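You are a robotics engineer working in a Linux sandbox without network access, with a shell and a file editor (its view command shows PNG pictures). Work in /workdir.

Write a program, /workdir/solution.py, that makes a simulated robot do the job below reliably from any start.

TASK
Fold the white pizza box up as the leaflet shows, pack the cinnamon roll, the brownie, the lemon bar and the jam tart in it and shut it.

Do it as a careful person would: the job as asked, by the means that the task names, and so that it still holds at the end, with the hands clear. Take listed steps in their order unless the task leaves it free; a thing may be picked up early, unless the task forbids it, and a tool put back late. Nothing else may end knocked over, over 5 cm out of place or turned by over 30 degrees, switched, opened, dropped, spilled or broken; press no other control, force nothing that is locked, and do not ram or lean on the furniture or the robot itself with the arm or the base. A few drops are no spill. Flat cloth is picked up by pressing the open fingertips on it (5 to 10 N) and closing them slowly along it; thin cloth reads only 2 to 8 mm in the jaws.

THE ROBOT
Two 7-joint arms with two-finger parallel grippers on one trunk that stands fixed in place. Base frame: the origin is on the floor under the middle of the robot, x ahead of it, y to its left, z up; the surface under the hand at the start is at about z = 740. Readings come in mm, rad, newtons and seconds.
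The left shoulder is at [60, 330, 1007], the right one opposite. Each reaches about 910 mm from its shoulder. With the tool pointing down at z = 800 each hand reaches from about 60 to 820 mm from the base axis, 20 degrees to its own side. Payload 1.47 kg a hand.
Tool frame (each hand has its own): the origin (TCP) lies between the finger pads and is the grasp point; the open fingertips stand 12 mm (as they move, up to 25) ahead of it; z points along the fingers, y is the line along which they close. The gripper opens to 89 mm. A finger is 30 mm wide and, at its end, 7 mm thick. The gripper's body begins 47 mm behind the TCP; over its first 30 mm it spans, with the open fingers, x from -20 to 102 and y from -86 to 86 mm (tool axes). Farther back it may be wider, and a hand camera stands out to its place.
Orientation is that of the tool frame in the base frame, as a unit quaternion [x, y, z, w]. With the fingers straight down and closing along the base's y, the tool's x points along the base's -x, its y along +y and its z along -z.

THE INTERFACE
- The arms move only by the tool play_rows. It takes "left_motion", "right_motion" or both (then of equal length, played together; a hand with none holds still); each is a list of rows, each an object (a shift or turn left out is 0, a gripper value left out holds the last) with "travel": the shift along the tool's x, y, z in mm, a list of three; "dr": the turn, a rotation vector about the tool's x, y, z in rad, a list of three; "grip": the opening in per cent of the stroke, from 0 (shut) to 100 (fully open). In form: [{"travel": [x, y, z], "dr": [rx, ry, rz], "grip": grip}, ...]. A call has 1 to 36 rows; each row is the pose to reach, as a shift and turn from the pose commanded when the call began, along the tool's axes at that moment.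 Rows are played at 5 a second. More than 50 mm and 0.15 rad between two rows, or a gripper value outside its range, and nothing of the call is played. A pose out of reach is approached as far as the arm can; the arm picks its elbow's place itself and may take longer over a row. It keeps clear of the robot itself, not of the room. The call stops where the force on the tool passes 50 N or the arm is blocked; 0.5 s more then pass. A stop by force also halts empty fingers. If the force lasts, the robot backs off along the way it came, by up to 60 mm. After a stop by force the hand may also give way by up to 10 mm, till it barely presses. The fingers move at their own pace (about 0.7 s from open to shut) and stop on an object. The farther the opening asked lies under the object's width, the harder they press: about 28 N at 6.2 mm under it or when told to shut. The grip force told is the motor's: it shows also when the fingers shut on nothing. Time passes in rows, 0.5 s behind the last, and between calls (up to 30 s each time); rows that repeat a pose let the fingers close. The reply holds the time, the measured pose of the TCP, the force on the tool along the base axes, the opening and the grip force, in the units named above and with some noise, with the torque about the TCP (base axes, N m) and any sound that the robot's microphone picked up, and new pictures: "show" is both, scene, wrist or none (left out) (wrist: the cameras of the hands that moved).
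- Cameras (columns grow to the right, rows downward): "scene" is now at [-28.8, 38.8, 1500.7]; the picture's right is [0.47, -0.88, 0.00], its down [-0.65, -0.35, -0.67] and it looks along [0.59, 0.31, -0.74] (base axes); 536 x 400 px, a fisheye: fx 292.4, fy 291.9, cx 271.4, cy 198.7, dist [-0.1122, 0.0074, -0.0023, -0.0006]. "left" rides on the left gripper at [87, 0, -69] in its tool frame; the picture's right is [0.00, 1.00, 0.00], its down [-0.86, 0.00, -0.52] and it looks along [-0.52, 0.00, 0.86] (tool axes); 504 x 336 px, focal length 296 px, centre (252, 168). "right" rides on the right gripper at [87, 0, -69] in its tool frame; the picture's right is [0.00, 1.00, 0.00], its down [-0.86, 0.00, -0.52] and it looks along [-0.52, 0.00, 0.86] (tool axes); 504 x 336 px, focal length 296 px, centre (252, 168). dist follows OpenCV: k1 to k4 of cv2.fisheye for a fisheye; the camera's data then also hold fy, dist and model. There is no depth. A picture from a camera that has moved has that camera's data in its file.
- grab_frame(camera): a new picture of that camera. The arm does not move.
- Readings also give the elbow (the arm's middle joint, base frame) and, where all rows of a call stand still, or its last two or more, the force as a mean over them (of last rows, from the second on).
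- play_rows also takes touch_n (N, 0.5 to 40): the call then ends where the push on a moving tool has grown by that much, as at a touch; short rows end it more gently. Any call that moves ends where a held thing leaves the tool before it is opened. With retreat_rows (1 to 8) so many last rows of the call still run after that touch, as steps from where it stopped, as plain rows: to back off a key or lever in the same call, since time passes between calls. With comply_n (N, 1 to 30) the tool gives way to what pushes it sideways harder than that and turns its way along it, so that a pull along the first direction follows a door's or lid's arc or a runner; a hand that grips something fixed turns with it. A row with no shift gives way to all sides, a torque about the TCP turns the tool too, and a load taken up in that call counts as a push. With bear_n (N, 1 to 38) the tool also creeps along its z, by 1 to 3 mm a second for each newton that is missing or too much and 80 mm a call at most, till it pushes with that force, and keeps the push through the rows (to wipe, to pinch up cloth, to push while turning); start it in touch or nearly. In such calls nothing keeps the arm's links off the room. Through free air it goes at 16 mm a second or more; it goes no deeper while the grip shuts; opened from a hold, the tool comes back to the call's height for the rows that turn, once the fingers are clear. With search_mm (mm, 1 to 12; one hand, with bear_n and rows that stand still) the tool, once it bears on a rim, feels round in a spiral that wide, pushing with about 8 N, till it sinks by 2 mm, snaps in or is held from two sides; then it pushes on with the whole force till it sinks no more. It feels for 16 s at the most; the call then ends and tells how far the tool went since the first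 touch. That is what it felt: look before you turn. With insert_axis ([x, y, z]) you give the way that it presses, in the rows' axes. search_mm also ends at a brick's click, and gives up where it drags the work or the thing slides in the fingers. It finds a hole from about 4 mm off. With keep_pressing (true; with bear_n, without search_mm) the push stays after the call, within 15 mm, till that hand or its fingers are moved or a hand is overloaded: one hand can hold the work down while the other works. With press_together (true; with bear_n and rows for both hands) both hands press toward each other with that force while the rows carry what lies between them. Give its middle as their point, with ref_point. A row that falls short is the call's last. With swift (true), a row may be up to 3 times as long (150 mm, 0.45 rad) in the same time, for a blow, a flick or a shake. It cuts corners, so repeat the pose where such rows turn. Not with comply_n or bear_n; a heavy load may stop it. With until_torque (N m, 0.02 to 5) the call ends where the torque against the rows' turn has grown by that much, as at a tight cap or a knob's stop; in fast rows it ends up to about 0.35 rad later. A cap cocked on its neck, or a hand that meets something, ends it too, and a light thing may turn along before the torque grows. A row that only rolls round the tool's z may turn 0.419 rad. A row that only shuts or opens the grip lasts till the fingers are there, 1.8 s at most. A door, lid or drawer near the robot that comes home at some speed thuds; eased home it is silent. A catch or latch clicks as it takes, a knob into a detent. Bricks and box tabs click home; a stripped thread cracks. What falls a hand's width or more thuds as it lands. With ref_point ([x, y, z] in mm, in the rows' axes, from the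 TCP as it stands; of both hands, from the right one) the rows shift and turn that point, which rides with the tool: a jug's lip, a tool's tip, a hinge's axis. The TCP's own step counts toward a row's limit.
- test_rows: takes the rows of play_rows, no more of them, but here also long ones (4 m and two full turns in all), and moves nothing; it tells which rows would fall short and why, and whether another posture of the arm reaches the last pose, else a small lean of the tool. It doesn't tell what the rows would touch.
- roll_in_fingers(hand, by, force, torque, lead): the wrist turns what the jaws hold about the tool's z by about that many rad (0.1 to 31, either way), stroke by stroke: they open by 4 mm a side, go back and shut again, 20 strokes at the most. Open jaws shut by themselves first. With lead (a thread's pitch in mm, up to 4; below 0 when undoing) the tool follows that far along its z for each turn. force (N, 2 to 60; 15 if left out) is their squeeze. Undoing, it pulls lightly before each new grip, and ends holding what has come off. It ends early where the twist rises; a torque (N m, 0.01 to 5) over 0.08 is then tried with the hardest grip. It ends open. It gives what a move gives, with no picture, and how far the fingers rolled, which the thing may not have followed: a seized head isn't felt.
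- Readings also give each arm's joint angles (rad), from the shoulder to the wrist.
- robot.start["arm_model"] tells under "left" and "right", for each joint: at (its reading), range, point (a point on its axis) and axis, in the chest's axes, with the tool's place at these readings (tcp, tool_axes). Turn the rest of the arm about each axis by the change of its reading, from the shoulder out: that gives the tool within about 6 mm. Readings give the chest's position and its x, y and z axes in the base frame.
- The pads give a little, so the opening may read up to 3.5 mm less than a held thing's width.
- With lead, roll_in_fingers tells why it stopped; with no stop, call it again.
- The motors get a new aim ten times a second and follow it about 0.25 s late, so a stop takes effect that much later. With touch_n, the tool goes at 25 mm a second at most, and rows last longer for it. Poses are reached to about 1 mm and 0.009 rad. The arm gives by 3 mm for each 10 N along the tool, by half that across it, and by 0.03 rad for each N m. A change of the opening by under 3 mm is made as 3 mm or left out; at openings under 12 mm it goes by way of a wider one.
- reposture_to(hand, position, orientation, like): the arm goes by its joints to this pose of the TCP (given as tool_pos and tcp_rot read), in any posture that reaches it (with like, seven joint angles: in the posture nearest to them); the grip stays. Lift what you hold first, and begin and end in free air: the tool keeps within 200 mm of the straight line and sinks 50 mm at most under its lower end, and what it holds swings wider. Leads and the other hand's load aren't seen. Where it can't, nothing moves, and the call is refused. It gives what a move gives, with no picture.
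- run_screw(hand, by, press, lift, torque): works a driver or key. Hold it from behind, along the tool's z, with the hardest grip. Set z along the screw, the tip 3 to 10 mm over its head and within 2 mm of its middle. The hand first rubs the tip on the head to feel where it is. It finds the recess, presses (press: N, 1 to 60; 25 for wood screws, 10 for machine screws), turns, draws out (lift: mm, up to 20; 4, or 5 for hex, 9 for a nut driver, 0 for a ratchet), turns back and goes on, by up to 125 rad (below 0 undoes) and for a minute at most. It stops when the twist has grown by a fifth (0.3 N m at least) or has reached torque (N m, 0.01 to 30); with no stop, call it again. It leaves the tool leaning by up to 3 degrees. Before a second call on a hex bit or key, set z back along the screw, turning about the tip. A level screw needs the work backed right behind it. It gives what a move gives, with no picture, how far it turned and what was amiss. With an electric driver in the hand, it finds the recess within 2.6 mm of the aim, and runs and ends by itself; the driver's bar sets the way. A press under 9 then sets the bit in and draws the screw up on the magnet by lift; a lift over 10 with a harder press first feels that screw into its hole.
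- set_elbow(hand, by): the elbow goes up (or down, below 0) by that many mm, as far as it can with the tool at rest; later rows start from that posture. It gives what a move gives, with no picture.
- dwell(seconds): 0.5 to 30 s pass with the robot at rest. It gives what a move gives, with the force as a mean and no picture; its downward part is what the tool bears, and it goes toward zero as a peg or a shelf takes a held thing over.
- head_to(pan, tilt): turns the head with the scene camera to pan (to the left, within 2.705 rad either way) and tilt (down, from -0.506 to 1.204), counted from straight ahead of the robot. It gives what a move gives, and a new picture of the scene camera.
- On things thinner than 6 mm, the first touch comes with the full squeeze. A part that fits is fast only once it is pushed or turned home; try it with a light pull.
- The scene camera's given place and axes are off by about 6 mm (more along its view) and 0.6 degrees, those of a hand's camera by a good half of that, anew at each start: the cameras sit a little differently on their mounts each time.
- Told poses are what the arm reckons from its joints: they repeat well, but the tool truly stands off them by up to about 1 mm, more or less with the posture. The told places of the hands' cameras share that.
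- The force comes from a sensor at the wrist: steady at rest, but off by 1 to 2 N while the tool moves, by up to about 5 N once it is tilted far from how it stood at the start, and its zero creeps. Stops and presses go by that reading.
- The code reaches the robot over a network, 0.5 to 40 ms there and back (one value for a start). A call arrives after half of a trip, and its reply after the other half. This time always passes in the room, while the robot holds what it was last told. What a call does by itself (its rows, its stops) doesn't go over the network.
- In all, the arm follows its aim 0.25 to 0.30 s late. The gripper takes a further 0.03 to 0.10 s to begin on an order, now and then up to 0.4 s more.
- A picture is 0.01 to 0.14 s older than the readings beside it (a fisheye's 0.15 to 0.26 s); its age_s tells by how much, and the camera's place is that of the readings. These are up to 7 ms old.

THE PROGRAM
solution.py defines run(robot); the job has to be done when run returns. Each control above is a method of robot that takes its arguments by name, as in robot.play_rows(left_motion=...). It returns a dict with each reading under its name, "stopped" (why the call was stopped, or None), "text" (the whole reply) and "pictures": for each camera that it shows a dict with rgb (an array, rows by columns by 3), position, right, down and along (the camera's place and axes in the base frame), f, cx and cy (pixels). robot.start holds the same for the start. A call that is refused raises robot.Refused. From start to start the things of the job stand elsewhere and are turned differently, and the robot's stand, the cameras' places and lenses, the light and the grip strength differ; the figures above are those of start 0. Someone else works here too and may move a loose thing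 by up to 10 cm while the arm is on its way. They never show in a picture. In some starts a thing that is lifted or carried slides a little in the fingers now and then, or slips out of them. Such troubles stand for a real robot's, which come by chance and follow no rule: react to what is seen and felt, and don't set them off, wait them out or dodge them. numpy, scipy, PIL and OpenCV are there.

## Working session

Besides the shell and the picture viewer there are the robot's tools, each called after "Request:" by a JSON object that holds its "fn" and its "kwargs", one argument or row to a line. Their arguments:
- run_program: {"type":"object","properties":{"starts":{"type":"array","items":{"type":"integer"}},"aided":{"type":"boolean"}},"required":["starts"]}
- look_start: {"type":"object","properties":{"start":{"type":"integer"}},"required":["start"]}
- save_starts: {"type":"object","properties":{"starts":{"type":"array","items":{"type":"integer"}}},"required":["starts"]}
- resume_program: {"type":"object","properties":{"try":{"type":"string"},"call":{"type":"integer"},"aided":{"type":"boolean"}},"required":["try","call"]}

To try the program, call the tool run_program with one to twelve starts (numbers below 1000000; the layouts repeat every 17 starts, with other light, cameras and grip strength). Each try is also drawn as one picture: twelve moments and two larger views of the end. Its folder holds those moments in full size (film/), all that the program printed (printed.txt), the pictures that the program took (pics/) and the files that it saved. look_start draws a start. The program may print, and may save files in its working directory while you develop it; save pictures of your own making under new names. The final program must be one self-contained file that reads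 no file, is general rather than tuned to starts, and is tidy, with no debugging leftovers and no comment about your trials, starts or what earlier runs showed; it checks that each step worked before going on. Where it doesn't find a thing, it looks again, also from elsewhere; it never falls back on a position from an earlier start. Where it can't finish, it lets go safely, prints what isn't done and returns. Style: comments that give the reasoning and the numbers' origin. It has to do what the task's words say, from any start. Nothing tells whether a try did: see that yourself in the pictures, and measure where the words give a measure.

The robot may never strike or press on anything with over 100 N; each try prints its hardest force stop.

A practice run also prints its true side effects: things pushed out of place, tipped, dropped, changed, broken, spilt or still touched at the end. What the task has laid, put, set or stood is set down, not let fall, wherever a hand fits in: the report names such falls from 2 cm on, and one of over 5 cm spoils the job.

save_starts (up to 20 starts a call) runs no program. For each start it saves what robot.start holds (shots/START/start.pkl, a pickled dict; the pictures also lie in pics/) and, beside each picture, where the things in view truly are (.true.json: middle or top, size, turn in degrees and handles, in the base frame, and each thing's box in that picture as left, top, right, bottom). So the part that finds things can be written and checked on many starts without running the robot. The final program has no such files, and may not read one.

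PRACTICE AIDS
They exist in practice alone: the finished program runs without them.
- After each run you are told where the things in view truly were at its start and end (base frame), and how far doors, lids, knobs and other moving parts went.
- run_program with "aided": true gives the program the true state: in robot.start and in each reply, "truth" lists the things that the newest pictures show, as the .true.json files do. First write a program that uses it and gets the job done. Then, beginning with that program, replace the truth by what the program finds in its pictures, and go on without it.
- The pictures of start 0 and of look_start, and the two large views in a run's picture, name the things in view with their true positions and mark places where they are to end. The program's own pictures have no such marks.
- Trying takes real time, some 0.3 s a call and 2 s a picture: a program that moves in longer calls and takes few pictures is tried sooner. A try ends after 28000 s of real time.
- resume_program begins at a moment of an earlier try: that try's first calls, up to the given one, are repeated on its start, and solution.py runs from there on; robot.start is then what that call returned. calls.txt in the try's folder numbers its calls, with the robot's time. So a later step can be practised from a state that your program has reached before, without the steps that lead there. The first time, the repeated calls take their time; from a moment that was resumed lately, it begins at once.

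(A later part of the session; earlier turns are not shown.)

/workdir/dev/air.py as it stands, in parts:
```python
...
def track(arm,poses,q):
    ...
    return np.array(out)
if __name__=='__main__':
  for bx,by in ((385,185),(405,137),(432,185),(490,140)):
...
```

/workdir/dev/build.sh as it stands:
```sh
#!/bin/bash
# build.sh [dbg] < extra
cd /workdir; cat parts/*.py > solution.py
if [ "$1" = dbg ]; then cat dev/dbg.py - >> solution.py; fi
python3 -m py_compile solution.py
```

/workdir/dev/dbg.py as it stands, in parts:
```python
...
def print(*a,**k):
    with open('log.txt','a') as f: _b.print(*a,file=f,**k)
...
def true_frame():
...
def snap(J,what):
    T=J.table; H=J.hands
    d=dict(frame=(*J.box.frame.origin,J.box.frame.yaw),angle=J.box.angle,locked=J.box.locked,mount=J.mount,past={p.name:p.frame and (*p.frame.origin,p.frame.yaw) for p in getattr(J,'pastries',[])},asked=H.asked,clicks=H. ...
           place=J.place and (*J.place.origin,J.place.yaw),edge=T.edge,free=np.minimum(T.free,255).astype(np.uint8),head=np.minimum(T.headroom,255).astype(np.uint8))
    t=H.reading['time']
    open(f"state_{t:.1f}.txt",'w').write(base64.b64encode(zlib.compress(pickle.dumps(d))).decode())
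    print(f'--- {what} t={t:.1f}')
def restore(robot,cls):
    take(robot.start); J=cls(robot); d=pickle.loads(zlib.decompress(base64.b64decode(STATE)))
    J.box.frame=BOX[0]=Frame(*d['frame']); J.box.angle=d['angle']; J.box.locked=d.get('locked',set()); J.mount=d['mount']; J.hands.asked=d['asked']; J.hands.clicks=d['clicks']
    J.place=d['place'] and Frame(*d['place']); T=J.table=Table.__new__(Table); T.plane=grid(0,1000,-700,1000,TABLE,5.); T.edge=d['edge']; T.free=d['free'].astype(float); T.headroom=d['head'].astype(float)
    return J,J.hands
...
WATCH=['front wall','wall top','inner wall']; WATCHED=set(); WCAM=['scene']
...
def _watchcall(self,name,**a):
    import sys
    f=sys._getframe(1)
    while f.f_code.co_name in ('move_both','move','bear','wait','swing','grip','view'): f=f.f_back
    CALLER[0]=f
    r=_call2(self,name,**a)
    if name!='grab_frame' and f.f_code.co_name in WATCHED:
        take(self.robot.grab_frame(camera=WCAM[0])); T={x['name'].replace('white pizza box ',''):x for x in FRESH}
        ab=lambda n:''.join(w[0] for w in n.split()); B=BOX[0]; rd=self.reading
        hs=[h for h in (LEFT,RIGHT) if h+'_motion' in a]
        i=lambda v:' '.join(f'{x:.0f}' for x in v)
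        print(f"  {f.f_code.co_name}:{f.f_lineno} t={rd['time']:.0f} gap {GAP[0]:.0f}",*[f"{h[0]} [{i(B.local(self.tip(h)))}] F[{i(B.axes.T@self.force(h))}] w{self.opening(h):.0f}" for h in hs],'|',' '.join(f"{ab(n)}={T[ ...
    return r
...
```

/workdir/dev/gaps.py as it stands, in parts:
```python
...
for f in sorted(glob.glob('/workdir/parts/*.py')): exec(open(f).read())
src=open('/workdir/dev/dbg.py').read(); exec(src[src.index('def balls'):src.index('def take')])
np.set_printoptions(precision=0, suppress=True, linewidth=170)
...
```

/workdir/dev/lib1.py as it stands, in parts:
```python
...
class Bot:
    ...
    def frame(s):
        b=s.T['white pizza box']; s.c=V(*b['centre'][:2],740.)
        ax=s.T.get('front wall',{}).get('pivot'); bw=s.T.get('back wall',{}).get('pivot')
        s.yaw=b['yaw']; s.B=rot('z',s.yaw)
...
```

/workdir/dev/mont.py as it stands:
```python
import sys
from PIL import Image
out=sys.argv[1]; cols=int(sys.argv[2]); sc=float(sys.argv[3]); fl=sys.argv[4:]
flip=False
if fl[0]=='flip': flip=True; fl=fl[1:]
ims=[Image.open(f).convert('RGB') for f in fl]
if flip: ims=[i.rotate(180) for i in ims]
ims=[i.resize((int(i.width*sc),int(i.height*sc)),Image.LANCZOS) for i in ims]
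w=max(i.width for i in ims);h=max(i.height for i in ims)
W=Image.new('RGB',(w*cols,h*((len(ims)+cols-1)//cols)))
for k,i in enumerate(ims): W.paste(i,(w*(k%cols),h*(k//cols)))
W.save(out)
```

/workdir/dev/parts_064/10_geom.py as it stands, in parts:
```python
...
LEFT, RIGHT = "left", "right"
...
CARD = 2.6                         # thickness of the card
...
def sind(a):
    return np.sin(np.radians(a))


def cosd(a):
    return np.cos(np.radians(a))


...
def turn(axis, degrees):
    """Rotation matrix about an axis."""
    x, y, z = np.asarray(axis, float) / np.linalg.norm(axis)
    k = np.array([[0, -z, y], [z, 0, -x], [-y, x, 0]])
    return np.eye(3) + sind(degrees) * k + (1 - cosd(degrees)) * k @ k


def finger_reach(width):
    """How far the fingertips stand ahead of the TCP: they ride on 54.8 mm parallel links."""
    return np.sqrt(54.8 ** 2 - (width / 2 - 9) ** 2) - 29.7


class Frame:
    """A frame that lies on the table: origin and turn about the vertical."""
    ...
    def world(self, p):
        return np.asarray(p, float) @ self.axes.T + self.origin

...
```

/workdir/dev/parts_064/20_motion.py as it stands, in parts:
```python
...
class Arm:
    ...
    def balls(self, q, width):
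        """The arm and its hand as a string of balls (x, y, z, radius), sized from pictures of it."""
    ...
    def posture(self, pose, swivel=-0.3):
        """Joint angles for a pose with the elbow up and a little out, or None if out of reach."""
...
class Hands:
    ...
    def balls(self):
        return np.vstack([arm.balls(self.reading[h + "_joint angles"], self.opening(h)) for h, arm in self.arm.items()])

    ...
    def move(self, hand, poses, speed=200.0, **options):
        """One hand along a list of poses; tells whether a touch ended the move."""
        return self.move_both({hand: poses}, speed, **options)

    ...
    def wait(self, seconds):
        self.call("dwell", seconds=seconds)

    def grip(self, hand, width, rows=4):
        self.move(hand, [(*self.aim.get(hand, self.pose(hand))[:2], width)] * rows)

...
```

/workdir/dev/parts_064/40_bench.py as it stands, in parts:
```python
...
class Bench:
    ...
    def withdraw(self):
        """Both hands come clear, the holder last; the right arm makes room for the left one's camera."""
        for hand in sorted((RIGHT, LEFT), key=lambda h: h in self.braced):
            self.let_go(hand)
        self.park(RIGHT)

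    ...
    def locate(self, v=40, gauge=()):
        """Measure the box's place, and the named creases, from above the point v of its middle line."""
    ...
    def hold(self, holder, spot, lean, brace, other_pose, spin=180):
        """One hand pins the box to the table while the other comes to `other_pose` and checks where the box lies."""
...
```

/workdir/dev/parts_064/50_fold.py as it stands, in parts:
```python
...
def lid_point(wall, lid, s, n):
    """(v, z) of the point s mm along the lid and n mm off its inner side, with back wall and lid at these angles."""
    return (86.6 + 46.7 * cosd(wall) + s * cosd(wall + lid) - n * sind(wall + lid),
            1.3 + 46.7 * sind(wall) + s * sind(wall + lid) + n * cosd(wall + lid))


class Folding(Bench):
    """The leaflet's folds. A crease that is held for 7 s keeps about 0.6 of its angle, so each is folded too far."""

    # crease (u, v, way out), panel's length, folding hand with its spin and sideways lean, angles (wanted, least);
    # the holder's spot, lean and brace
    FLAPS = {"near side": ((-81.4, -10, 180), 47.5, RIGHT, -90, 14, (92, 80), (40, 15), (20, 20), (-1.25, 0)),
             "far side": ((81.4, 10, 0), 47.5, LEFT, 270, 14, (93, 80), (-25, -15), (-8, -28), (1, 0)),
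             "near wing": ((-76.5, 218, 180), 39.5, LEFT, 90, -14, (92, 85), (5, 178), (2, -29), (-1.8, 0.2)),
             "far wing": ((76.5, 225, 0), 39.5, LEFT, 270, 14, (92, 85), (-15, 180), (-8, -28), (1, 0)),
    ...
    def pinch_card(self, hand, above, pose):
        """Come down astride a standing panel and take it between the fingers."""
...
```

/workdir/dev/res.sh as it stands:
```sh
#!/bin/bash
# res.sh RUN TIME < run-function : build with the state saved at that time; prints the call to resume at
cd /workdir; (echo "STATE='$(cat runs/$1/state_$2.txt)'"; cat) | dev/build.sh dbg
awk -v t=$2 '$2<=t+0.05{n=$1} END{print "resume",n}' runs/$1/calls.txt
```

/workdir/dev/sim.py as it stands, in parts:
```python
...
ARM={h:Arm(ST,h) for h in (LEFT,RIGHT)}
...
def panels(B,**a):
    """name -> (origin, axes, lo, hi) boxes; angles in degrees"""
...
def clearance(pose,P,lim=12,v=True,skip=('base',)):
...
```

```bash
cd /workdir; cat > dev/r_air2.py <<'E'
def astride(self, name):
    """pose(a, x, n, back, width)"""
    box=self.box; wall,lid=box.angle["back wall"],box.angle["lid"]
    U,S,N=(box.frame.axes@turn((1,0,0),wall+lid)).T
    su={"near wing":-1,"far wing":1,"flap":0}[name]
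    out=su*U if su else S
    origin=box.frame.world((76.5*su,*lid_point(wall,lid,132 if su else 163.7,0)))
    cam=-out if su else U
    base=np.array([cam,np.cross(-S,cam),-S]).T
    def pose(a,x,width,n=0,back=0):
        R=turn(np.cross(out,N),a); axes=R@base
        return origin+R@(x*out+n*N)-axes[:,2]*(back+finger_reach(width)),axes,width
    return pose
def wing(self,name):
    H=self.hands; at=astride(self,name)
    self.pinch_card(LEFT,at(0,28,40,0,45),at(0,28,40))
    H.move(LEFT,[at(a,28,0) for a in range(15,106,15)],60)
    H.wait(3)
    H.move(LEFT,[at(a,28,0) for a in (90,72)],60)
    H.grip(LEFT,22,3)
    H.move(LEFT,[at(72,28,22,0,38),at(35,42,30,0,38),at(0,48,40,10,38),at(0,48,40,10)],100)
    def hem(a,r=30,under=3):
        top=r*sind(a)-CARD/2*cosd(a); low=-CARD/2-under
        return at(0,r*cosd(a)+CARD/2*sind(a)+15,top-low,(top+low)/2)
    H.move(LEFT,[hem(90,30,8)],30)
    H.move(LEFT,[hem(105,30,5),hem(120,30,3)],30)
    H.move(LEFT,[hem(137,30,1)],30)
    H.move(LEFT,[hem(153,30,0)],30)
    H.wait(7)
    H.move(LEFT,[hem(135,30,2),hem(110,30,6),at(0,30,40,10)],40)
    H.move(LEFT,[at(0,30,40,10,150)],120)
    self.box.angle[name]=92.
def flap(self):
    H=self.hands; at=astride(self,'flap')
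    self.pinch_card(LEFT,at(0,10,40,0,45),at(0,10,40))
    H.move(LEFT,[at(a,10,0) for a in range(15,106,15)],60)
    H.wait(7)
    H.move(LEFT,[at(a,10,0) for a in (90,75,66)],60)
    H.grip(LEFT,22,3)
    H.move(LEFT,[at(66,10,22,0,80)],100)
    self.box.angle['flap']=63.
def run(robot):
    J,H=restore(robot,Job); box=J.box
    WATCH[:]=['back wall','lid','left lid wing','right lid wing','lid flap']; WATCHED.update(['wing','flap']); VERB[0]=False
    for name in ('near wing','far wing','flap'):
        at=astride(J,name)
        J.hold(RIGHT,(0,50),(0,-20),(0,0),at(0,28,40,0,150))
        if name=='flap': flap(J)
        else: wing(J,name)
        J.withdraw()
        J.locate(120,[name]); snap(J,name)
E
dev/res.sh 065_start3 470.0 < dev/r_air2.py
```

```text
resume 265
```

Request:
{"fn": "resume_program", "kwargs": {
  "try": "065_start3",
  "call": 265,
  "aided": true
}}

```text
start 3: the program ran to its end; ended at 654 s after 119 calls; force stops 0; side effects: none; picture: runs/066_start3/film.png
truly, at the start (base frame, mm): white pizza box middle [418.0, 75.0, 741.0], turned 12.0 degrees; cinnamon roll middle [461.0, -244.0, 758.0], turned -3.0 degrees; white pizza box inside top [418.0, 77.0, 743.0], turned 12.0 degrees; brownie middle [528.0, -334.0, 755.0], turned 2.0 degrees; lemon bar middle [456.0, -330.0, 755.0], turned -7.0 degrees; jam tart middle [533.0, -248.0, 754.0], turned -3.0 degrees; white pizza box right side middle [521.0, 97.0, 741.0], turned to 0.0 degrees (shut 90.0, open 0.0); white pizza box front wall middle [442.0, -33.0, 741.0], turned to -0.0 degrees (shut 90.0, open 0.0); white pizza box right front ear middle [545.0, -13.0, 741.0], turned to -0.0 degrees (shut 90.0, open 0.0); white pizza box wall top middle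 [447.0, -59.0, 741.0], turned to -0.0 degrees (shut 90.0, open 0.0); white pizza box inner wall middle [453.0, -85.0, 741.0], turned to 0.0 degrees (shut 90.0, open 0.0); white pizza box left side middle [316.0, 53.0, 741.0], turned to 0.0 degrees (shut 90.0, open 0.0); white pizza box back wall middle [395.0, 183.0, 741.0], turned to -0.0 degrees (shut 90.0, open 0.0); white pizza box left front ear middle [339.0, -57.0, 741.0], turned to -0.0 degrees (shut 90.0, open 0.0); white pizza box right back ear middle [498.0, 204.0, 741.0], turned to 0.0 degrees (shut 90.0, open 0.0); white pizza box left back ear middle [293.0, 160.0, 741.0], turned to 0.0 degrees (shut 90.0, open 0.0)
truly, at the end (base frame, mm): white pizza box middle [432.0, 187.0, 741.0], turned -1.0 degrees; cinnamon roll middle [461.0, -244.0, 758.0], turned -3.0 degrees; white pizza box inside top [432.0, 189.0, 743.0], turned -1.0 degrees; brownie middle [528.0, -334.0, 755.0], turned 2.0 degrees; lemon bar middle [456.0, -330.0, 755.0], turned -7.0 degrees; jam tart middle [533.0, -248.0, 754.0], turned -3.0 degrees; white pizza box lid flap middle [436.0, 438.0, 888.0], turned to 60.4 degrees (shut 90.0, open 0.0); white pizza box left lid wing middle [345.0, 373.0, 831.0], turned to 42.6 degrees (shut 90.0, open 0.0); white pizza box lid middle [435.0, 376.0, 820.0], turned to -0.3 degrees (shut 90.0, open 0.0); white pizza box right lid wing middle [521.0, 368.0, 834.0], turned to 60.0 degrees (shut 90.0, open 0.0); white pizza box left back ear middle [378.0, 274.0, 765.0], turned to 84.6 degrees (shut 90.0, open 0.0); white pizza box back wall middle [434.0, 293.0, 756.0], turned to 37.6 degrees (shut 90.0, open 0.0); white pizza box right back ear middle [489.0, 272.0, 765.0], turned to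 84.8 degrees (shut 90.0, open 0.0); white pizza box left side middle [350.0, 189.0, 765.0], turned to 89.1 degrees (shut 90.0, open 0.0); white pizza box right side middle [514.0, 186.0, 765.0], turned to 89.3 degrees (shut 90.0, open 0.0); white pizza box wall top middle [431.0, 104.0, 789.0], turned to 89.0 degrees (shut 90.0, open 0.0)
truly, parts that move: white pizza box right side turns from 90 (shut) to 0 (open) degrees: 0 at the start, 0 to 89.5 on the way, 89.3 at the end; white pizza box front wall turns from 90 (shut) to 0 (open) degrees: -0 at the start, -0 to 89.4 on the way, 89.4 at the end; white pizza box right front ear turns from 90 (shut) to 0 (open) degrees: -0 at the start, -0 to 89.6 on the way, 89.6 at the end; white pizza box wall top turns from 90 (shut) to 0 (open) degrees: -0 at the start, -0 to 89.1 on the way, 89 at the end; white pizza box inner wall turns from 90 (shut) to 0 (open) degrees: 0 at the start, 0 to 90.1 on the way, 90.1 at the end; white pizza box left side turns from 90 (shut) to 0 (open) degrees: 0 at the start, 0 to 89.2 on the way, 89.1 at the end; white pizza box back wall turns from 90 (shut) to 0 (open) degrees: -0 at the start, -0 to 88 on the way, 37.6 at the end; white pizza box left front ear turns from 90 (shut) to 0 (open) degrees: -0 at the start, -0 to 89.6 on the way, 89.6 at the end
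```

```bash
cd /workdir; d=$(ls -d runs/* | tail -1); echo $d; cut -c1-210 $d/log.txt; tail -5 $d/printed.txt; ls $d/pics | grep png | tail -40 | tr '\n' ' '
```

```text
runs/066_start3
  wing:1453 t=497 gap 153 l [-68 220 120] F[4 -2 0] w3 | bw=29 l=4 llw=104 rlw=0 lf=-3
  wing:1454 t=501 gap 154 | bw=29 l=4 llw=104 rlw=0 lf=-3
  wing:1455 t=503 gap 159 l [-86 220 119] F[-2 0 1] w3 | bw=29 l=5 llw=72 rlw=0 lf=-1
  wing:1456 t=504 gap 154 l [-85 221 118] F[0 0 -0] w22 | bw=32 l=-0 llw=61 rlw=0 lf=-1
  wing:1457 t=508 gap 178 l [-125 230 105] F[0 -0 0] w38 | bw=32 l=-1 llw=58 rlw=0 lf=-1
  wing:1461 t=510 gap 160 l [-93 229 106] F[-0 0 -0] w38 | bw=32 l=-1 llw=58 rlw=0 lf=-1
  wing:1462 t=512 gap 160 l [-80 230 107] F[-5 2 1] w32 | bw=32 l=1 llw=55 rlw=0 lf=-1
   !! 19 wing:1463 stopped in row 2 (left hand): the held thing left the tool; the commanded pose is now the measured one
     19 wing:1463 t=513 gap 160 l tip [-70.5 230.5 105.1] F [ 0.3  0.3 -0.1] w 24.5 g 0 r tip [ 4.7 51.5  2.9] F [ 2.8 -0.1 23.8] w 0.0 g 22 STOP stopped in row 2 (left hand): the held thing left the tool; 
  wing:1463 t=513 gap 160 l [-70 231 105] F[0 0 -0] w24 | bw=34 l=-0 llw=43 rlw=0 lf=-1
  wing:1463 t=514 gap 160 l [-71 231 105] F[0 0 -0] w24 | bw=34 l=-0 llw=43 rlw=0 lf=-1
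  wing:1464 t=515 gap 162 l [-68 233 103] F[-6 2 2] w16 | bw=34 l=-0 llw=27 rlw=0 lf=-1
  wing:1465 t=523 gap 161 | bw=34 l=-0 llw=26 rlw=0 lf=-1
  wing:1466 t=525 gap 171 l [-107 230 105] F[1 0 -0] w39 | bw=34 l=-1 llw=42 rlw=0 lf=-1
  wing:1467 t=528 gap 230 l [-107 351 195] F[1 0 -0] w39 | bw=34 l=-1 llw=42 rlw=0 lf=-1
[30 t=537] locate q=0.78 [428.3 179.4] -6.0 err [ 0.1 -2.6] 0.3 fw=90/89 wt=90/89 iw=90/90 bw=31/34 l=3/-1 ns=90/89 nfe=90 nbe=80/84 nw=40/42 fs=90/89 ffe=90 fbe=77/84
--- near wing t=537.2
  wing:1453 t=565 gap 160 l [68 219 124] F[-3 1 0] w3 | bw=33 l=-0 rlw=105 lf=-1
  wing:1454 t=568 gap 160 | bw=34 l=-0 rlw=105 lf=-1
  wing:1455 t=570 gap 166 l [86 219 123] F[3 -1 -1] w3 | bw=33 l=0 rlw=73 lf=-1
  wing:1456 t=572 gap 161 l [85 218 123] F[1 -0 0] w22 | bw=33 l=-0 rlw=59 lf=-1
  wing:1457 t=575 gap 180 l [124 229 110] F[0 0 0] w38 | bw=34 rlw=59 lf=-1
  wing:1461 t=577 gap 170 l [94 229 111] F[3 0 0] w38 | bw=32 l=-1 rlw=89 lf=-1
  wing:1462 t=578 gap 167 l [81 230 113] F[8 3 2] w30 | bw=34 l=-1 rlw=95 lf=-1
  wing:1463 t=579 gap 168 l [75 231 112] F[9 4 3] w22 | bw=35 l=-1 rlw=97 lf=-1
   !! 50 wing:1464 stopped in row 1 (left hand): the held thing left the tool; the commanded pose is now the measured one
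     50 wing:1464 t=581 gap 170 l tip [ 70.  233.2 109.9] F [ 5.6  0.6 -0.3] w 16.6 g 0 r tip [-3.4 46.3  2.8] F [-4.8 -2.  25.2] w 0.0 g 22 STOP stopped in row 1 (left hand): the held thing left the tool; 
  wing:1464 t=581 gap 170 l [70 233 110] F[6 1 -0] w17 | bw=36 l=-0 rlw=95 lf=-1
  wing:1464 t=582 gap 168 l [67 233 109] F[8 4 3] w17 | bw=36 l=-0 rlw=104 lf=-1
  wing:1465 t=589 gap 167 | bw=35 l=-0 rlw=101 lf=-1
  wing:1466 t=591 gap 174 l [105 228 110] F[1 -0 0] w39 | bw=40 l=-0 rlw=60 lf=-1
  wing:1467 t=594 gap 205 l [106 354 194] F[0 0 -0] w39 | bw=40 l=-0 llw=43 rlw=60
[60 t=604] locate q=0.77 [430.8 180.7] -0.7 err [ 0.2 -2.9] 0.4 fw=90/89 wt=90/89 iw=90/90 bw=38/39 l=0/-0 ns=90/89 nfe=90 nbe=80/85 nw=37/43 fs=90/89 ffe=90 fbe=81/85 fw=59/60
--- far wing t=603.7
     72 flap:1472 t=632 gap -3 l tip [  0.7 241.1 137.9] F [-2.6 -5.7 -4. ] w 3.2 g 25 r tip [ 0.8 43.5  3. ] F [-0.   1.8 23. ] w 0.0 g 23 
  flap:1472 t=632 gap -3 l [1 241 138] F[-3 -6 -4] w3 | bw=37 l=1 llw=43 rlw=60 lf=104
     73 flap:1473 t=640 gap -2 l tip [  1.8 240.8 138.8] F [-0.7 -4.8 -3.4] w 3.2 g 25 r tip [ 1.2 44.   3. ] F [-0.4  1.  24.4] w 0.0 g 22 
  flap:1473 t=640 gap -2 | bw=37 l=1 llw=43 rlw=60 lf=104
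  flap:1474 t=642 gap 138 l [2 248 143] F[4 -3 -2] w3 | bw=38 l=0 llw=43 rlw=60 lf=67
  flap:1475 t=643 gap 131 l [0 249 143] F[0 -0 -0] w22 | bw=38 l=0 llw=43 rlw=60 lf=60
  flap:1476 t=645 gap 145 l [-0 228 219] F[0 -0 -0] w22 | bw=38 l=0 llw=43 rlw=60 lf=60
[82 t=654] locate q=0.77 [432.4 184. ] -0.7 err [ 0.  -3.4] 0.3 fw=90/89 wt=90/89 iw=90/90 bw=35/38 l=1/-0 f=59/60 ns=90/89 nfe=90 nbe=84/85 nw=38/43 fs=90/89 ffe=90/90 fbe=83/85 fw=59/60
--- flap t=654.3
310_left.png 320_left.png 325_scene.png 327_scene.png 329_scene.png 331_scene.png 333_scene.png 335_scene.png 337_scene.png 339_scene.png 341_scene.png 343_scene.png 345_scene.png 347_scene.png 349_scene.png 356_left.png 365_left.png 371_scene.png 373_scene.png 375_scene.png 377_scene.png 379_scene.png 381_scene.png 383_scene.png 385_scene.png 387_scene.png 389_scene.png 391_scene.png 393_scene.png 395_scene.png 402_left.png 411_left.png 417_scene.png 419_scene.png 421_scene.png 423_scene.png 425_scene.png 432_left.png 
```

```bash
cd /workdir; python3 - <<'E'
p='dev/dbg.py'; s=open(p).read()
s=s.replace("""' '.join(f"{ab(n)}={T[n]['now']:.0f}" for n in WATCH if n in T))""","""' '.join(f"{ab(n)}={T[n]['now']:.0f}" for n in WATCH if n in T),'yaw %.1f'%true_frame().yaw if true_frame() else '',f"g{rd['left_finger_force']:.0f}")""")
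open(p,'w').write(s)
p='dev/r_air2.py'; s=open(p).read()
a=s.index("    H.move(LEFT,[at(a,28,0) for a in range(15,106,15)],60)"); b=s.index("    self.box.angle[name]=92.")
s=s[:a]+'''    H.move(LEFT,[at(a,28,0) for a in range(14,113,14)],60)
    H.wait(3)
    H.move(LEFT,[at(a,28,0) for a in (90,72)],60)
    H.grip(LEFT,22,3)
    jaws=lambda edge,top,low,back=0: at(0,edge+15,top-low,(top+low)/2,back)
    H.move(LEFT,[at(72,28,22,0,38),at(35,42,30,0,38),jaws(30,22,-22,38),jaws(30,22,-22)],100)
    H.move(LEFT,[jaws(1,26,-20)],30)
    H.move(LEFT,[jaws(-12,26,-20)],30)
    H.move(LEFT,[jaws(-22,22,-20)],30)
    H.move(LEFT,[jaws(-22,22,-3)],30)
    H.move(LEFT,[jaws(-22,17,-1.3),jaws(-22,12,-1.3)],10)
    H.wait(7)
    H.move(LEFT,[jaws(-22,22,-5),jaws(-10,26,-15),jaws(15,26,-20)],40)
    H.move(LEFT,[jaws(15,26,-20,150)],120)
'''+s[b:]
s=s.replace("J.hold(RIGHT,(0,50),(0,-20),(0,0),at(0,28,40,0,150))","J.hold(RIGHT,(0,-40) if name=='flap' else (0,65),(0,-25),(0,0),at(0,28,40,0,150))")
open(p,'w').write(s)
E
dev/res.sh 065_start3 470.0 < dev/r_air2.py; python3 dev/mont.py dev/m0.png 3 0.9 runs/066_start3/pics/{307,320,365}_left.png runs/066_start3/pics/{325,371,383}_scene.png
```

```text
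resume 265Traceback (most recent call last):
  File "/workdir/dev/mont.py", line 6, in <module>
    ims=[Image.open(f).convert('RGB') for f in fl]
         ~~~~~~~~~~^^^
    fp = builtins.open(filename, "rb")
FileNotFoundError: [Errno 2] No such file or directory: 'runs/066_start3/pics/307_left.png'
```

View /workdir/dev/m0.png

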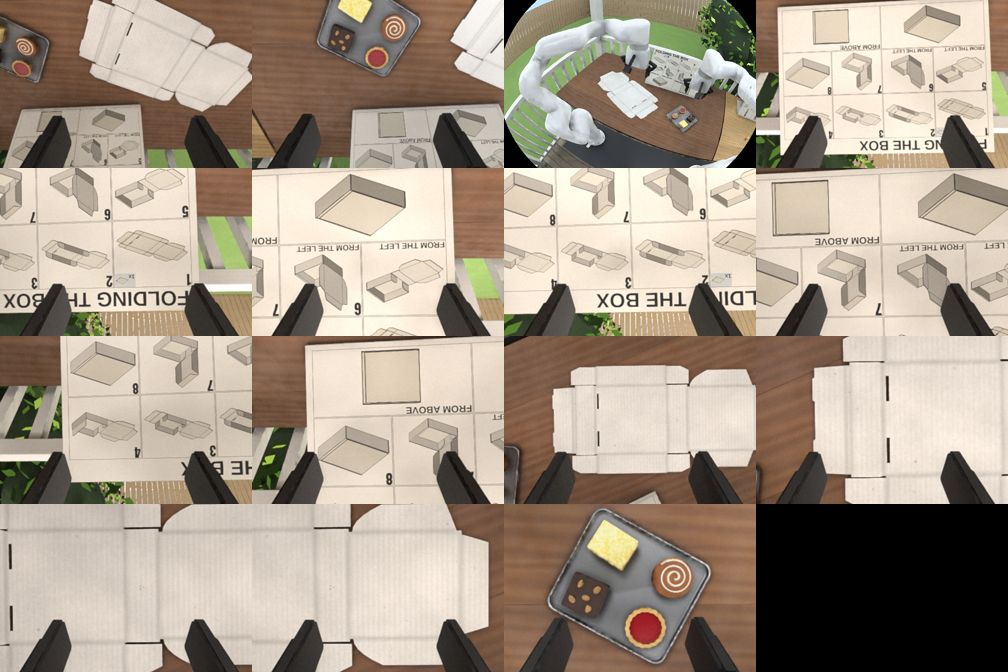

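Request:
{"fn": "resume_program", "kwargs": {
  "try": "065_start3",
  "call": 265,
  "aided": true
}}

```text
start 3: the program crashed; ended at 615 s after 96 calls; force stops 0; side effects: bakebox roll is still touched; picture: runs/067_start3/film.png
truly, at the start (base frame, mm): white pizza box middle [418.0, 75.0, 741.0], turned 12.0 degrees; cinnamon roll middle [461.0, -244.0, 758.0], turned -3.0 degrees; white pizza box inside top [418.0, 77.0, 743.0], turned 12.0 degrees; brownie middle [528.0, -334.0, 755.0], turned 2.0 degrees; lemon bar middle [456.0, -330.0, 755.0], turned -7.0 degrees; jam tart middle [533.0, -248.0, 754.0], turned -3.0 degrees; white pizza box right side middle [521.0, 97.0, 741.0], turned to 0.0 degrees (shut 90.0, open 0.0); white pizza box front wall middle [442.0, -33.0, 741.0], turned to -0.0 degrees (shut 90.0, open 0.0); white pizza box right front ear middle [545.0, -13.0, 741.0], turned to -0.0 degrees (shut 90.0, open 0.0); white pizza box wall top middle [447.0, -59.0, 741.0], turned to -0.0 degrees (shut 90.0, open 0.0); white pizza box inner wall middle [453.0, -85.0, 741.0], turned to 0.0 degrees (shut 90.0, open 0.0); white pizza box left side middle [316.0, 53.0, 741.0], turned to 0.0 degrees (shut 90.0, open 0.0); white pizza box back wall middle [395.0, 183.0, 741.0], turned to -0.0 degrees (shut 90.0, open 0.0); white pizza box left front ear middle [339.0, -57.0, 741.0], turned to -0.0 degrees (shut 90.0, open 0.0); white pizza box right back ear middle [498.0, 204.0, 741.0], turned to 0.0 degrees (shut 90.0, open 0.0); white pizza box left back ear middle [293.0, 160.0, 741.0], turned to 0.0 degrees (shut 90.0, open 0.0)
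truly, at the end (base frame, mm): white pizza box middle [432.0, 184.0, 741.0], turned 1.0 degrees; cinnamon roll middle [461.0, -244.0, 758.0], turned -3.0 degrees; white pizza box inside top [432.0, 186.0, 743.0], turned 1.0 degrees; brownie middle [528.0, -334.0, 755.0], turned 2.0 degrees; white pizza box inner wall middle [433.0, 105.0, 765.0], turned to 90.0 degrees (shut 90.0, open 0.0); white pizza box wall top middle [433.0, 101.0, 789.0], turned to 89.1 degrees (shut 90.0, open 0.0); white pizza box front wall middle [434.0, 98.0, 765.0], turned to 89.4 degrees (shut 90.0, open 0.0); white pizza box right front ear middle [486.0, 102.0, 765.0], turned to 89.6 degrees (shut 90.0, open 0.0); white pizza box right side middle [514.0, 185.0, 765.0], turned to 89.3 degrees (shut 90.0, open 0.0); white pizza box left side middle [351.0, 183.0, 765.0], turned to 89.1 degrees (shut 90.0, open 0.0); white pizza box right back ear middle [487.0, 271.0, 765.0], turned to 85.0 degrees (shut 90.0, open 0.0); white pizza box left back ear middle [376.0, 269.0, 765.0], turned to 84.8 degrees (shut 90.0, open 0.0); white pizza box back wall middle [431.0, 289.0, 756.0], turned to 39.0 degrees (shut 90.0, open 0.0); white pizza box lid flap middle [429.0, 452.0, 882.0], turned to -8.4 degrees (shut 90.0, open 0.0); white pizza box lid middle [430.0, 371.0, 822.0], turned to -0.5 degrees (shut 90.0, open 0.0); white pizza box right lid wing middle [512.0, 364.0, 838.0], turned to 73.6 degrees (shut 90.0, open 0.0)
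truly, parts that move: white pizza box right side turns from 90 (shut) to 0 (open) degrees: 0 at the start, 0 to 89.5 on the way, 89.3 at the end; white pizza box front wall turns from 90 (shut) to 0 (open) degrees: -0 at the start, -0 to 89.4 on the way, 89.4 at the end; white pizza box right front ear turns from 90 (shut) to 0 (open) degrees: -0 at the start, -0 to 89.6 on the way, 89.6 at the end; white pizza box wall top turns from 90 (shut) to 0 (open) degrees: -0 at the start, -0 to 89.1 on the way, 89.1 at the end; white pizza box inner wall turns from 90 (shut) to 0 (open) degrees: 0 at the start, 0 to 90.1 on the way, 90 at the end; white pizza box left side turns from 90 (shut) to 0 (open) degrees: 0 at the start, 0 to 89.1 on the way, 89.1 at the end; white pizza box back wall turns from 90 (shut) to 0 (open) degrees: -0 at the start, -0 to 40.8 on the way, 39 at the end; white pizza box left front ear turns from 90 (shut) to 0 (open) degrees: -0 at the start, -0 to 89.6 on the way, 89.6 at the end
Traceback (most recent call last):
  File "solution.py", line 1482, in run
    J.hold(RIGHT,(0,-40) if name=='flap' else (0,65),(0,-25),(0,0),at(0,28,40,0,150))
    ~~~~~~^^^^^^^^^^^^^^^^^^^^^^^^^^^^^^^^^^^^^^^^^^^^^^^^^^^^^^^^^^^^^^^^^^^^^^^^^^^
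  File "solution.py", line 778, in hold
    self.touch_down(holder, above(-3))
    ~~~~~~~~~~~~~~~^^^^^^^^^^^^^^^^^^^
  File "solution.py", line 767, in touch_down
    raise Trouble("the %s hand does not find the card under it" % hand)
<run_path>.Trouble: the right hand does not find the card under it
```

```bash
cd /workdir; d=$(ls -d runs/* | tail -1); echo $d; cut -c1-190 $d/log.txt; tail -5 $d/printed.txt; python3 dev/mont.py dev/m0.png 2 1.1 runs/066_start3/pics/{320,365}_left.png runs/066_start3/pics/{325,383}_scene.png
```

```text
runs/067_start3
  wing:1453 t=496 gap 144 l [-64 221 118] F[4 -1 -0] w3 | bw=28 l=5 llw=111 rlw=0 lf=-14 yaw 0.8 g25
  wing:1454 t=499 gap 145 | bw=28 l=5 llw=111 rlw=0 lf=-14 yaw 1.2 g25
  wing:1455 t=501 gap 152 l [-86 221 118] F[-3 1 1] w3 | bw=30 l=3 llw=72 rlw=0 lf=-1 yaw 0.8 g25
  wing:1456 t=503 gap 146 l [-85 221 117] F[0 -0 -0] w22 | bw=31 l=-0 llw=62 rlw=0 lf=-1 yaw 0.8 g0
  wing:1458 t=506 gap 173 l [-121 236 97] F[0 -0 -0] w44 | bw=32 l=-1 llw=62 rlw=0 lf=-1 yaw 0.8 g0
  wing:1459 t=508 gap 156 l [-93 234 99] F[-2 1 1] w44 | bw=31 l=-1 llw=89 rlw=0 lf=-1 yaw 0.8 g0
  wing:1460 t=509 gap 153 l [-81 235 99] F[-5 2 1] w44 | bw=31 l=-1 llw=98 rlw=0 lf=-1 yaw -0.5 g0
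  wing:1461 t=511 gap 151 l [-71 237 98] F[-5 2 1] w42 | bw=30 l=-1 llw=103 rlw=0 lf=-0 yaw -2.6 g1
  wing:1462 t=512 gap 151 l [-71 232 104] F[-5 3 1] w26 | bw=34 l=-1 llw=108 rlw=0 lf=-8 yaw -2.6 g3
  wing:1463 t=514 gap 155 l [-70 234 103] F[-4 3 3] w15 | bw=33 l=2 llw=119 rlw=0 lf=-9 yaw -2.8 g6
  wing:1464 t=521 gap 155 | bw=33 l=2 llw=119 rlw=0 lf=-7 yaw -3.1 g6
  wing:1465 t=523 gap 167 l [-106 234 99] F[0 -0 0] w46 | bw=38 l=-0 llw=70 rlw=0 lf=-0 yaw -3.1 g0
  wing:1466 t=526 gap 230 l [-106 355 189] F[1 -0 -0] w46 | bw=38 l=-0 llw=70 rlw=0 lf=-0 yaw -3.1 g0
[30 t=536] locate q=0.79 [429.3 179.6] -2.7 err [-0.1 -2.2] 0.2 fw=90/89 wt=90/89 iw=90/90 bw=35/38 l=3/-0 ns=90/89 nfe=90 nbe=80/85 nw=69/70 fs=90/89 ffe=90/90 fbe=77/85
--- near wing t=536.0
  wing:1453 t=561 gap 145 l [66 212 129] F[-1 -2 -2] w3 | bw=38 l=-0 rlw=112 lf=-21 yaw -3.3 g25
  wing:1454 t=565 gap 145 | bw=38 l=-0 rlw=112 lf=-21 yaw -3.5 g25
  wing:1455 t=567 gap 152 l [86 212 130] F[2 -2 -2] w3 | bw=38 l=-1 rlw=72 lf=-8 yaw -3.2 g24
  wing:1456 t=568 gap 146 l [85 213 130] F[0 0 0] w22 | bw=38 l=-1 rlw=63 lf=-8 yaw -3.2 g0
  wing:1458 t=572 gap 171 l [122 228 110] F[1 0 -0] w44 | bw=38 l=-1 rlw=63 lf=-8 yaw -3.2 g0
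  wing:1459 t=573 gap 156 l [93 227 112] F[3 0 -0] w44 | bw=38 l=-1 rlw=91 lf=-8 yaw -3.2 g0
  wing:1460 t=575 gap 153 l [82 228 113] F[7 2 1] w44 | bw=38 l=-1 rlw=103 lf=-9 yaw -1.8 g0
  wing:1461 t=576 gap 152 l [72 230 112] F[7 3 2] w41 | bw=37 l=0 rlw=108 lf=-7 yaw 0.6 g0
  wing:1462 t=577 gap 151 l [71 225 118] F[6 2 0] w26 | bw=40 l=-2 rlw=112 lf=-8 yaw 0.6 g5
  wing:1463 t=579 gap 154 l [70 228 115] F[5 2 0] w15 | bw=41 l=-3 rlw=125 lf=-14 yaw 0.8 g5
  wing:1464 t=587 gap 152 | bw=41 l=-3 rlw=125 lf=-10 yaw 0.8 g5
  wing:1465 t=589 gap 163 l [106 227 112] F[0 0 -0] w47 | bw=39 l=-0 rlw=74 lf=-8 yaw 0.8 g0
  wing:1466 t=591 gap 210 l [107 345 204] F[0 -0 0] w47 | bw=39 l=-0 llw=70 rlw=74 yaw 0.8 g0
[60 t=602] locate q=0.79 [432.7 182.1] 1.0 err [ 0.1 -2.7] 0.1 fw=90/89 wt=90/89 iw=90/90 bw=37/39 l=1/-0 ns=90/89 nfe=90 nbe=81/85 nw=67/70 fs=90/89 ffe=90/90 fbe=82/85 fw=73/74
--- far wing t=602.3
    self.touch_down(holder, above(-3))
    ~~~~~~~~~~~~~~~^^^^^^^^^^^^^^^^^^^
  File "solution.py", line 767, in touch_down
    raise Trouble("the %s hand does not find the card under it" % hand)
<run_path>.Trouble: the right hand does not find the card under it
```

View /workdir/dev/m0.png

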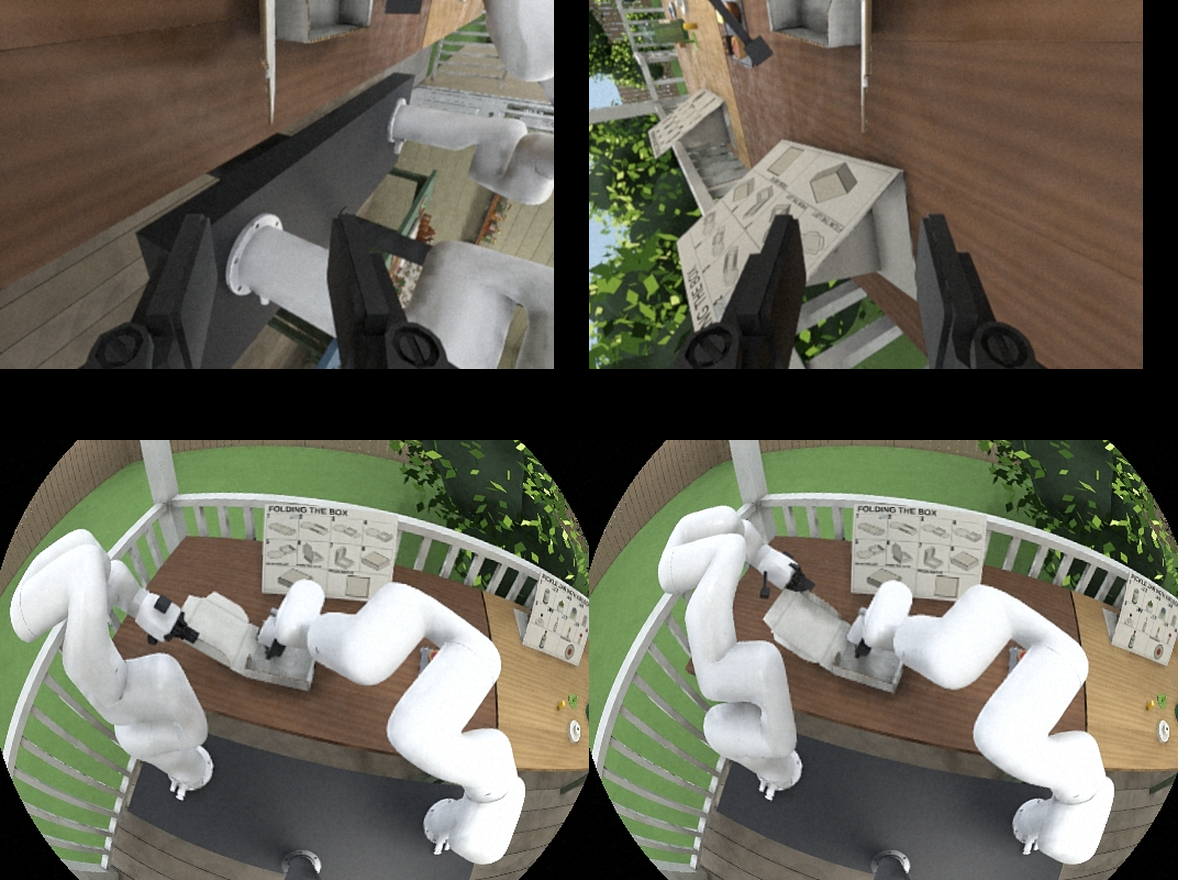

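```bash
cd /workdir; cat > dev/r_air2.py <<'E'
def astride(self, name, lift=0):
    box=self.box; wall,lid=box.angle["back wall"]+lift,box.angle["lid"]
    U,S,N=(box.frame.axes@turn((1,0,0),wall+lid)).T
    su={"near wing":-1,"far wing":1,"flap":0}[name]
    out=su*U if su else S
    origin=box.frame.world((76.5*su,*lid_point(wall,lid,120 if su else 163.7,0)))
    cam=-out if su else U
    base=turn(N,-22*su)@np.array([cam,np.cross(-S,cam),-S]).T
    def pose(a,x,width,back=0):
        R=turn(np.cross(out,N),a); axes=R@base
        return origin+R@(x*out)+back*(S if su else R@S)-axes[:,2]*finger_reach(width),axes,width
    return pose
def wing(self,name):
    H=self.hands; at=astride(self,name)
    self.pinch_card(LEFT,at(0,28,40,60),at(0,28,40))
    H.move(LEFT,[at(a,28,0) for a in np.linspace(14,115,8)],60)
    H.wait(3)
    H.move(LEFT,[at(a,28,0) for a in (95,75)],60)
    H.grip(LEFT,22,3)
    H.move(LEFT,[at(75,28,22,50)],100)
    at=astride(self,name,2.5)
    def jaws(a,short=0,back=0,r=28):
        h=(180-a)/2
        return at(-h,14+short-r*cosd(h)+CARD/2*sind(h),2*r*sind(h)+CARD*cosd(h),back)
    H.move(LEFT,[at(30,45,36,60),at(-15,45,50,60),jaws(70,22,60),jaws(70,22)],100)
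    H.move(LEFT,[jaws(70)],30)
    for A in ((80,90),(100,110),(120,130),(140,153)):
        H.move(LEFT,[jaws(a) for a in A],20)
    H.wait(7)
    H.move(LEFT,[jaws(a) for a in (135,115,95,80)]+[jaws(80,18)],40)
    H.move(LEFT,[jaws(80,18,150)],120)
    self.box.angle[name]=92.
def flap(self):
    H=self.hands; at=astride(self,'flap')
    self.pinch_card(LEFT,at(0,10,40,45),at(0,10,40))
    H.move(LEFT,[at(a,10,0) for a in range(15,106,15)],60)
    H.wait(7)
    H.move(LEFT,[at(a,10,0) for a in (90,75,66)],60)
    H.grip(LEFT,22,3)
    H.move(LEFT,[at(66,10,22,80)],100)
    self.box.angle['flap']=63.
def run(robot):
    J,H=restore(robot,Job); box=J.box
    WATCH[:]=['back wall','lid','left lid wing','right lid wing','lid flap']; WATCHED.update(['wing','flap']); VERB[0]=False
    for name in ('near wing','far wing','flap'):
        at=astride(J,name)
        J.hold(RIGHT,(0,-10) if name=='flap' else (0,55),(0,-22),(0,0),at(0,28,40,160))
        print(LASTFIT[0])
        if name=='flap': flap(J)
        else: wing(J,name)
        J.withdraw()
        J.locate(120,[name]); snap(J,name)
E
python3 - <<'E'
exec(open('/workdir/dev/air.py').read().split("if __name__")[0])
src=open('/workdir/dev/r_air2.py').read(); exec(src[:src.index('def wing')])
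s=open('/workdir/parts/50_fold.py').read(); exec(s[:s.index('class Folding')])
class O: pass
for bx,by in ((385,185),(405,137),(490,140)):
    J=O(); J.box=O(); J.box.frame=B=Frame(bx,by,740,0); J.box.angle={'back wall':35,'lid':0}
    for name in ('near wing','far wing'):
        at=astride(J,name)
        def jaws(a,short=0,back=0,r=28):
            h=(180-a)/2
            return at(-h,14+short-r*cosd(h)+CARD/2*sind(h),2*r*sind(h)+CARD*cosd(h),back)
        P=[at(0,28,40,160),at(0,28,40)]+[at(a,28,3) for a in (30,60,90,115,75)]+[at(30,45,36,60),at(-15,45,50,60),jaws(70,22,60),jaws(70),jaws(110),jaws(153),jaws(80,18,150)]
        q=ARM[LEFT].posture(P[0])
        if q is None: print('none',bx,name); continue
        Q=track(ARM[LEFT],P,q); print(bx,name,Q.min(0),Q.max(0),'low %.0f'%min((balls(ARM[LEFT],x,p[2])@(0,0,1,-1)).min()-740 for x,p in zip(Q,P)))
        if bx==405:
            k='llw' if name[0]=='n' else 'rlw'
            for p,a in ((at(0,28,3),0),(at(115,28,3),115),(at(75,28,22,50),66),(at(30,45,36,60),66),(at(-15,45,50,60),66),(jaws(70,22,60),66),(jaws(70,22),66),(jaws(70),70),(jaws(110),110),(jaws(153),153)):
                clearance(p,panels(B,bw=35,ls=90,rs=90,**{k:a}),15,skip=('base','lbe','rbe'))
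E
dev/res.sh 065_start3 470.0 < dev/r_air2.py
```

```text
385 near wing [-1.  -0.4 -0.3  2.   0.4  1.2 -2.4] [-0.8  0.4  0.4  2.8  0.8  2.   1.1] low 69
385 far wing [-0.6 -0.  -0.4  0.8  0.5  1.   0.3] [-0.2  1.1 -0.2  2.4  0.9  2.4  3. ] low 69
405 near wing [-0.9 -0.5 -0.3  2.1  0.5  1.2 -2.4] [-0.7  0.3  0.5  2.9  1.   1.9  1.2] low 69
    f+/llw=0 f-/llw=0 k-/llw=10 k+/llw=10 f+/l=14 f-/l=14
    f-/llw=0 f+/llw=0 body/lf=1 f+/l=7 k+/lf=9 k-/llw=10 k+/llw=10 f-/l=12 k+/l=12
    f-/llw=14
    
    
    
    
    f+/llw=0 f-/l=0 body/lf=2 f-/lf=12
    f+/llw=0 f-/l=0 body/lf=1 f-/lf=9 k-/lf=13 k-/l=13
    body/lf=0 f-/l=0 f+/llw=0 f-/lf=4 f+/l=6 f-/llw=7 k-/lf=9 k-/l=9 f+/lf=9 k+/l=11 k+/lf=13 k+/llw=14 k-/llw=14
405 far wing [-0.5 -0.  -0.4  0.9  0.6  1.   0.3] [-0.1  1.  -0.2  2.4  0.9  2.3  3.1] low 69
    f-/rlw=0 f+/rlw=0 k+/rlw=10 k-/rlw=10 f-/l=14 f+/l=14
    f+/rlw=0 f-/rlw=0 body/lf=1 f-/l=7 k-/lf=9 k+/rlw=10 k-/rlw=10 f+/l=12 k-/l=12
    f+/rlw=14
    
    
    
    
    f-/rlw=0 f+/l=0 body/lf=2 f+/lf=12
    f-/rlw=0 f+/l=0 body/lf=1 f+/lf=9 k+/lf=13 k+/l=13
    body/lf=0 f+/l=0 f-/rlw=0 f+/lf=4 f-/l=6 f+/rlw=7 k+/lf=9 k+/l=9 f-/lf=9 k-/l=11 k-/lf=13 k-/rlw=14 k+/rlw=14
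490 near wing [-0.7 -0.3 -0.3  2.   0.5  1.  -2.3] [-0.5  0.4  0.2  2.7  1.1  1.9  1.3] low 69
none 490 far wing
resume 265
```

Request:
{"fn": "resume_program", "kwargs": {
  "try": "065_start3",
  "call": 265,
  "aided": true
}}

```text
start 3: the program crashed; ended at 487 s after 9 calls; force stops 0; side effects: bakebox is still touched; picture: runs/068_start3/film.png
truly, at the start (base frame, mm): white pizza box middle [418.0, 75.0, 741.0], turned 12.0 degrees; cinnamon roll middle [461.0, -244.0, 758.0], turned -3.0 degrees; white pizza box inside top [418.0, 77.0, 743.0], turned 12.0 degrees; brownie middle [528.0, -334.0, 755.0], turned 2.0 degrees; lemon bar middle [456.0, -330.0, 755.0], turned -7.0 degrees; jam tart middle [533.0, -248.0, 754.0], turned -3.0 degrees; white pizza box right side middle [521.0, 97.0, 741.0], turned to 0.0 degrees (shut 90.0, open 0.0); white pizza box front wall middle [442.0, -33.0, 741.0], turned to -0.0 degrees (shut 90.0, open 0.0); white pizza box right front ear middle [545.0, -13.0, 741.0], turned to -0.0 degrees (shut 90.0, open 0.0); white pizza box wall top middle [447.0, -59.0, 741.0], turned to -0.0 degrees (shut 90.0, open 0.0); white pizza box inner wall middle [453.0, -85.0, 741.0], turned to 0.0 degrees (shut 90.0, open 0.0); white pizza box left side middle [316.0, 53.0, 741.0], turned to 0.0 degrees (shut 90.0, open 0.0); white pizza box back wall middle [395.0, 183.0, 741.0], turned to -0.0 degrees (shut 90.0, open 0.0); white pizza box left front ear middle [339.0, -57.0, 741.0], turned to -0.0 degrees (shut 90.0, open 0.0); white pizza box right back ear middle [498.0, 204.0, 741.0], turned to 0.0 degrees (shut 90.0, open 0.0); white pizza box left back ear middle [293.0, 160.0, 741.0],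 turned to 0.0 degrees (shut 90.0, open 0.0)
truly, at the end (base frame, mm): white pizza box middle [430.0, 183.0, 741.0], turned -1.0 degrees; white pizza box inside top [430.0, 185.0, 743.0], turned -1.0 degrees; jam tart middle [533.0, -248.0, 754.0], turned -3.0 degrees; white pizza box back wall middle [431.0, 289.0, 755.0], turned to 35.2 degrees (shut 90.0, open 0.0); white pizza box left back ear middle [375.0, 270.0, 765.0], turned to 84.2 degrees (shut 90.0, open 0.0); white pizza box right back ear middle [486.0, 268.0, 765.0], turned to 84.8 degrees (shut 90.0, open 0.0); white pizza box left side middle [348.0, 184.0, 765.0], turned to 89.1 degrees (shut 90.0, open 0.0); white pizza box right side middle [512.0, 182.0, 765.0], turned to 89.5 degrees (shut 90.0, open 0.0); white pizza box inner wall middle [429.0, 104.0, 765.0], turned to 90.1 degrees (shut 90.0, open 0.0); white pizza box wall top middle [429.0, 100.0, 789.0], turned to 89.1 degrees (shut 90.0, open 0.0); white pizza box left front ear middle [376.0, 100.0, 765.0], turned to 89.6 degrees (shut 90.0, open 0.0); white pizza box lid middle [432.0, 376.0, 814.0], turned to -0.9 degrees (shut 90.0, open 0.0); white pizza box lid flap middle [433.0, 459.0, 871.0], turned to 0.0 degrees (shut 90.0, open 0.0); white pizza box left lid wing middle [337.0, 380.0, 816.0], turned to 0.0 degrees (shut 90.0, open 0.0); white pizza box right lid wing middle [527.0, 377.0, 816.0], turned to 0.2 degrees (shut 90.0, open 0.0); leaflet middle [785.0, 136.0, 873.0], turned -81.0 degrees
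truly, parts that move: white pizza box right side turns from 90 (shut) to 0 (open) degrees: 0 at the start, 0 to 89.5 on the way, 89.5 at the end; white pizza box front wall turns from 90 (shut) to 0 (open) degrees: -0 at the start, -0 to 89.4 on the way, 89.4 at the end; white pizza box right front ear turns from 90 (shut) to 0 (open) degrees: -0 at the start, -0 to 89.6 on the way, 89.6 at the end; white pizza box wall top turns from 90 (shut) to 0 (open) degrees: -0 at the start, -0 to 89.1 on the way, 89.1 at the end; white pizza box inner wall turns from 90 (shut) to 0 (open) degrees: 0 at the start, 0 to 90.1 on the way, 90.1 at the end; white pizza box left side turns from 90 (shut) to 0 (open) degrees: 0 at the start, 0 to 89.1 on the way, 89.1 at the end; white pizza box back wall turns from 90 (shut) to 0 (open) degrees: -0 at the start, -0 to 35.3 on the way, 35.2 at the end; white pizza box left front ear turns from 90 (shut) to 0 (open) degrees: -0 at the start, -0 to 89.6 on the way, 89.6 at the end
Traceback (most recent call last):
  File "solution.py", line 1483, in run
    J.hold(RIGHT,(0,-10) if name=='flap' else (0,55),(0,-22),(0,0),at(0,28,40,160))
    ~~~~~~^^^^^^^^^^^^^^^^^^^^^^^^^^^^^^^^^^^^^^^^^^^^^^^^^^^^^^^^^^^^^^^^^^^^^^^^^
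  File "solution.py", line 787, in hold
    raise Trouble("the box has moved")
<run_path>.Trouble: the box has moved
```

```bash
cd /workdir; d=$(ls -d runs/* | tail -1); echo $d; cut -c1-190 $d/log.txt; tail -5 $d/printed.txt
```

```text
runs/068_start3
[8 t=487] hold q=0.63 [428.5 196.9] -0.6 err [-1.3 13.7] 0.1 fw=90/89 wt=90/89 iw=90/90 bw=36/35 l=1/-1 ns=90/89 nfe=90/90 nbe=84/84 fs=90/90 ffe=90 fbe=81/85
    J.hold(RIGHT,(0,-10) if name=='flap' else (0,55),(0,-22),(0,0),at(0,28,40,160))
    ~~~~~~^^^^^^^^^^^^^^^^^^^^^^^^^^^^^^^^^^^^^^^^^^^^^^^^^^^^^^^^^^^^^^^^^^^^^^^^^
  File "solution.py", line 787, in hold
    raise Trouble("the box has moved")
<run_path>.Trouble: the box has moved
```

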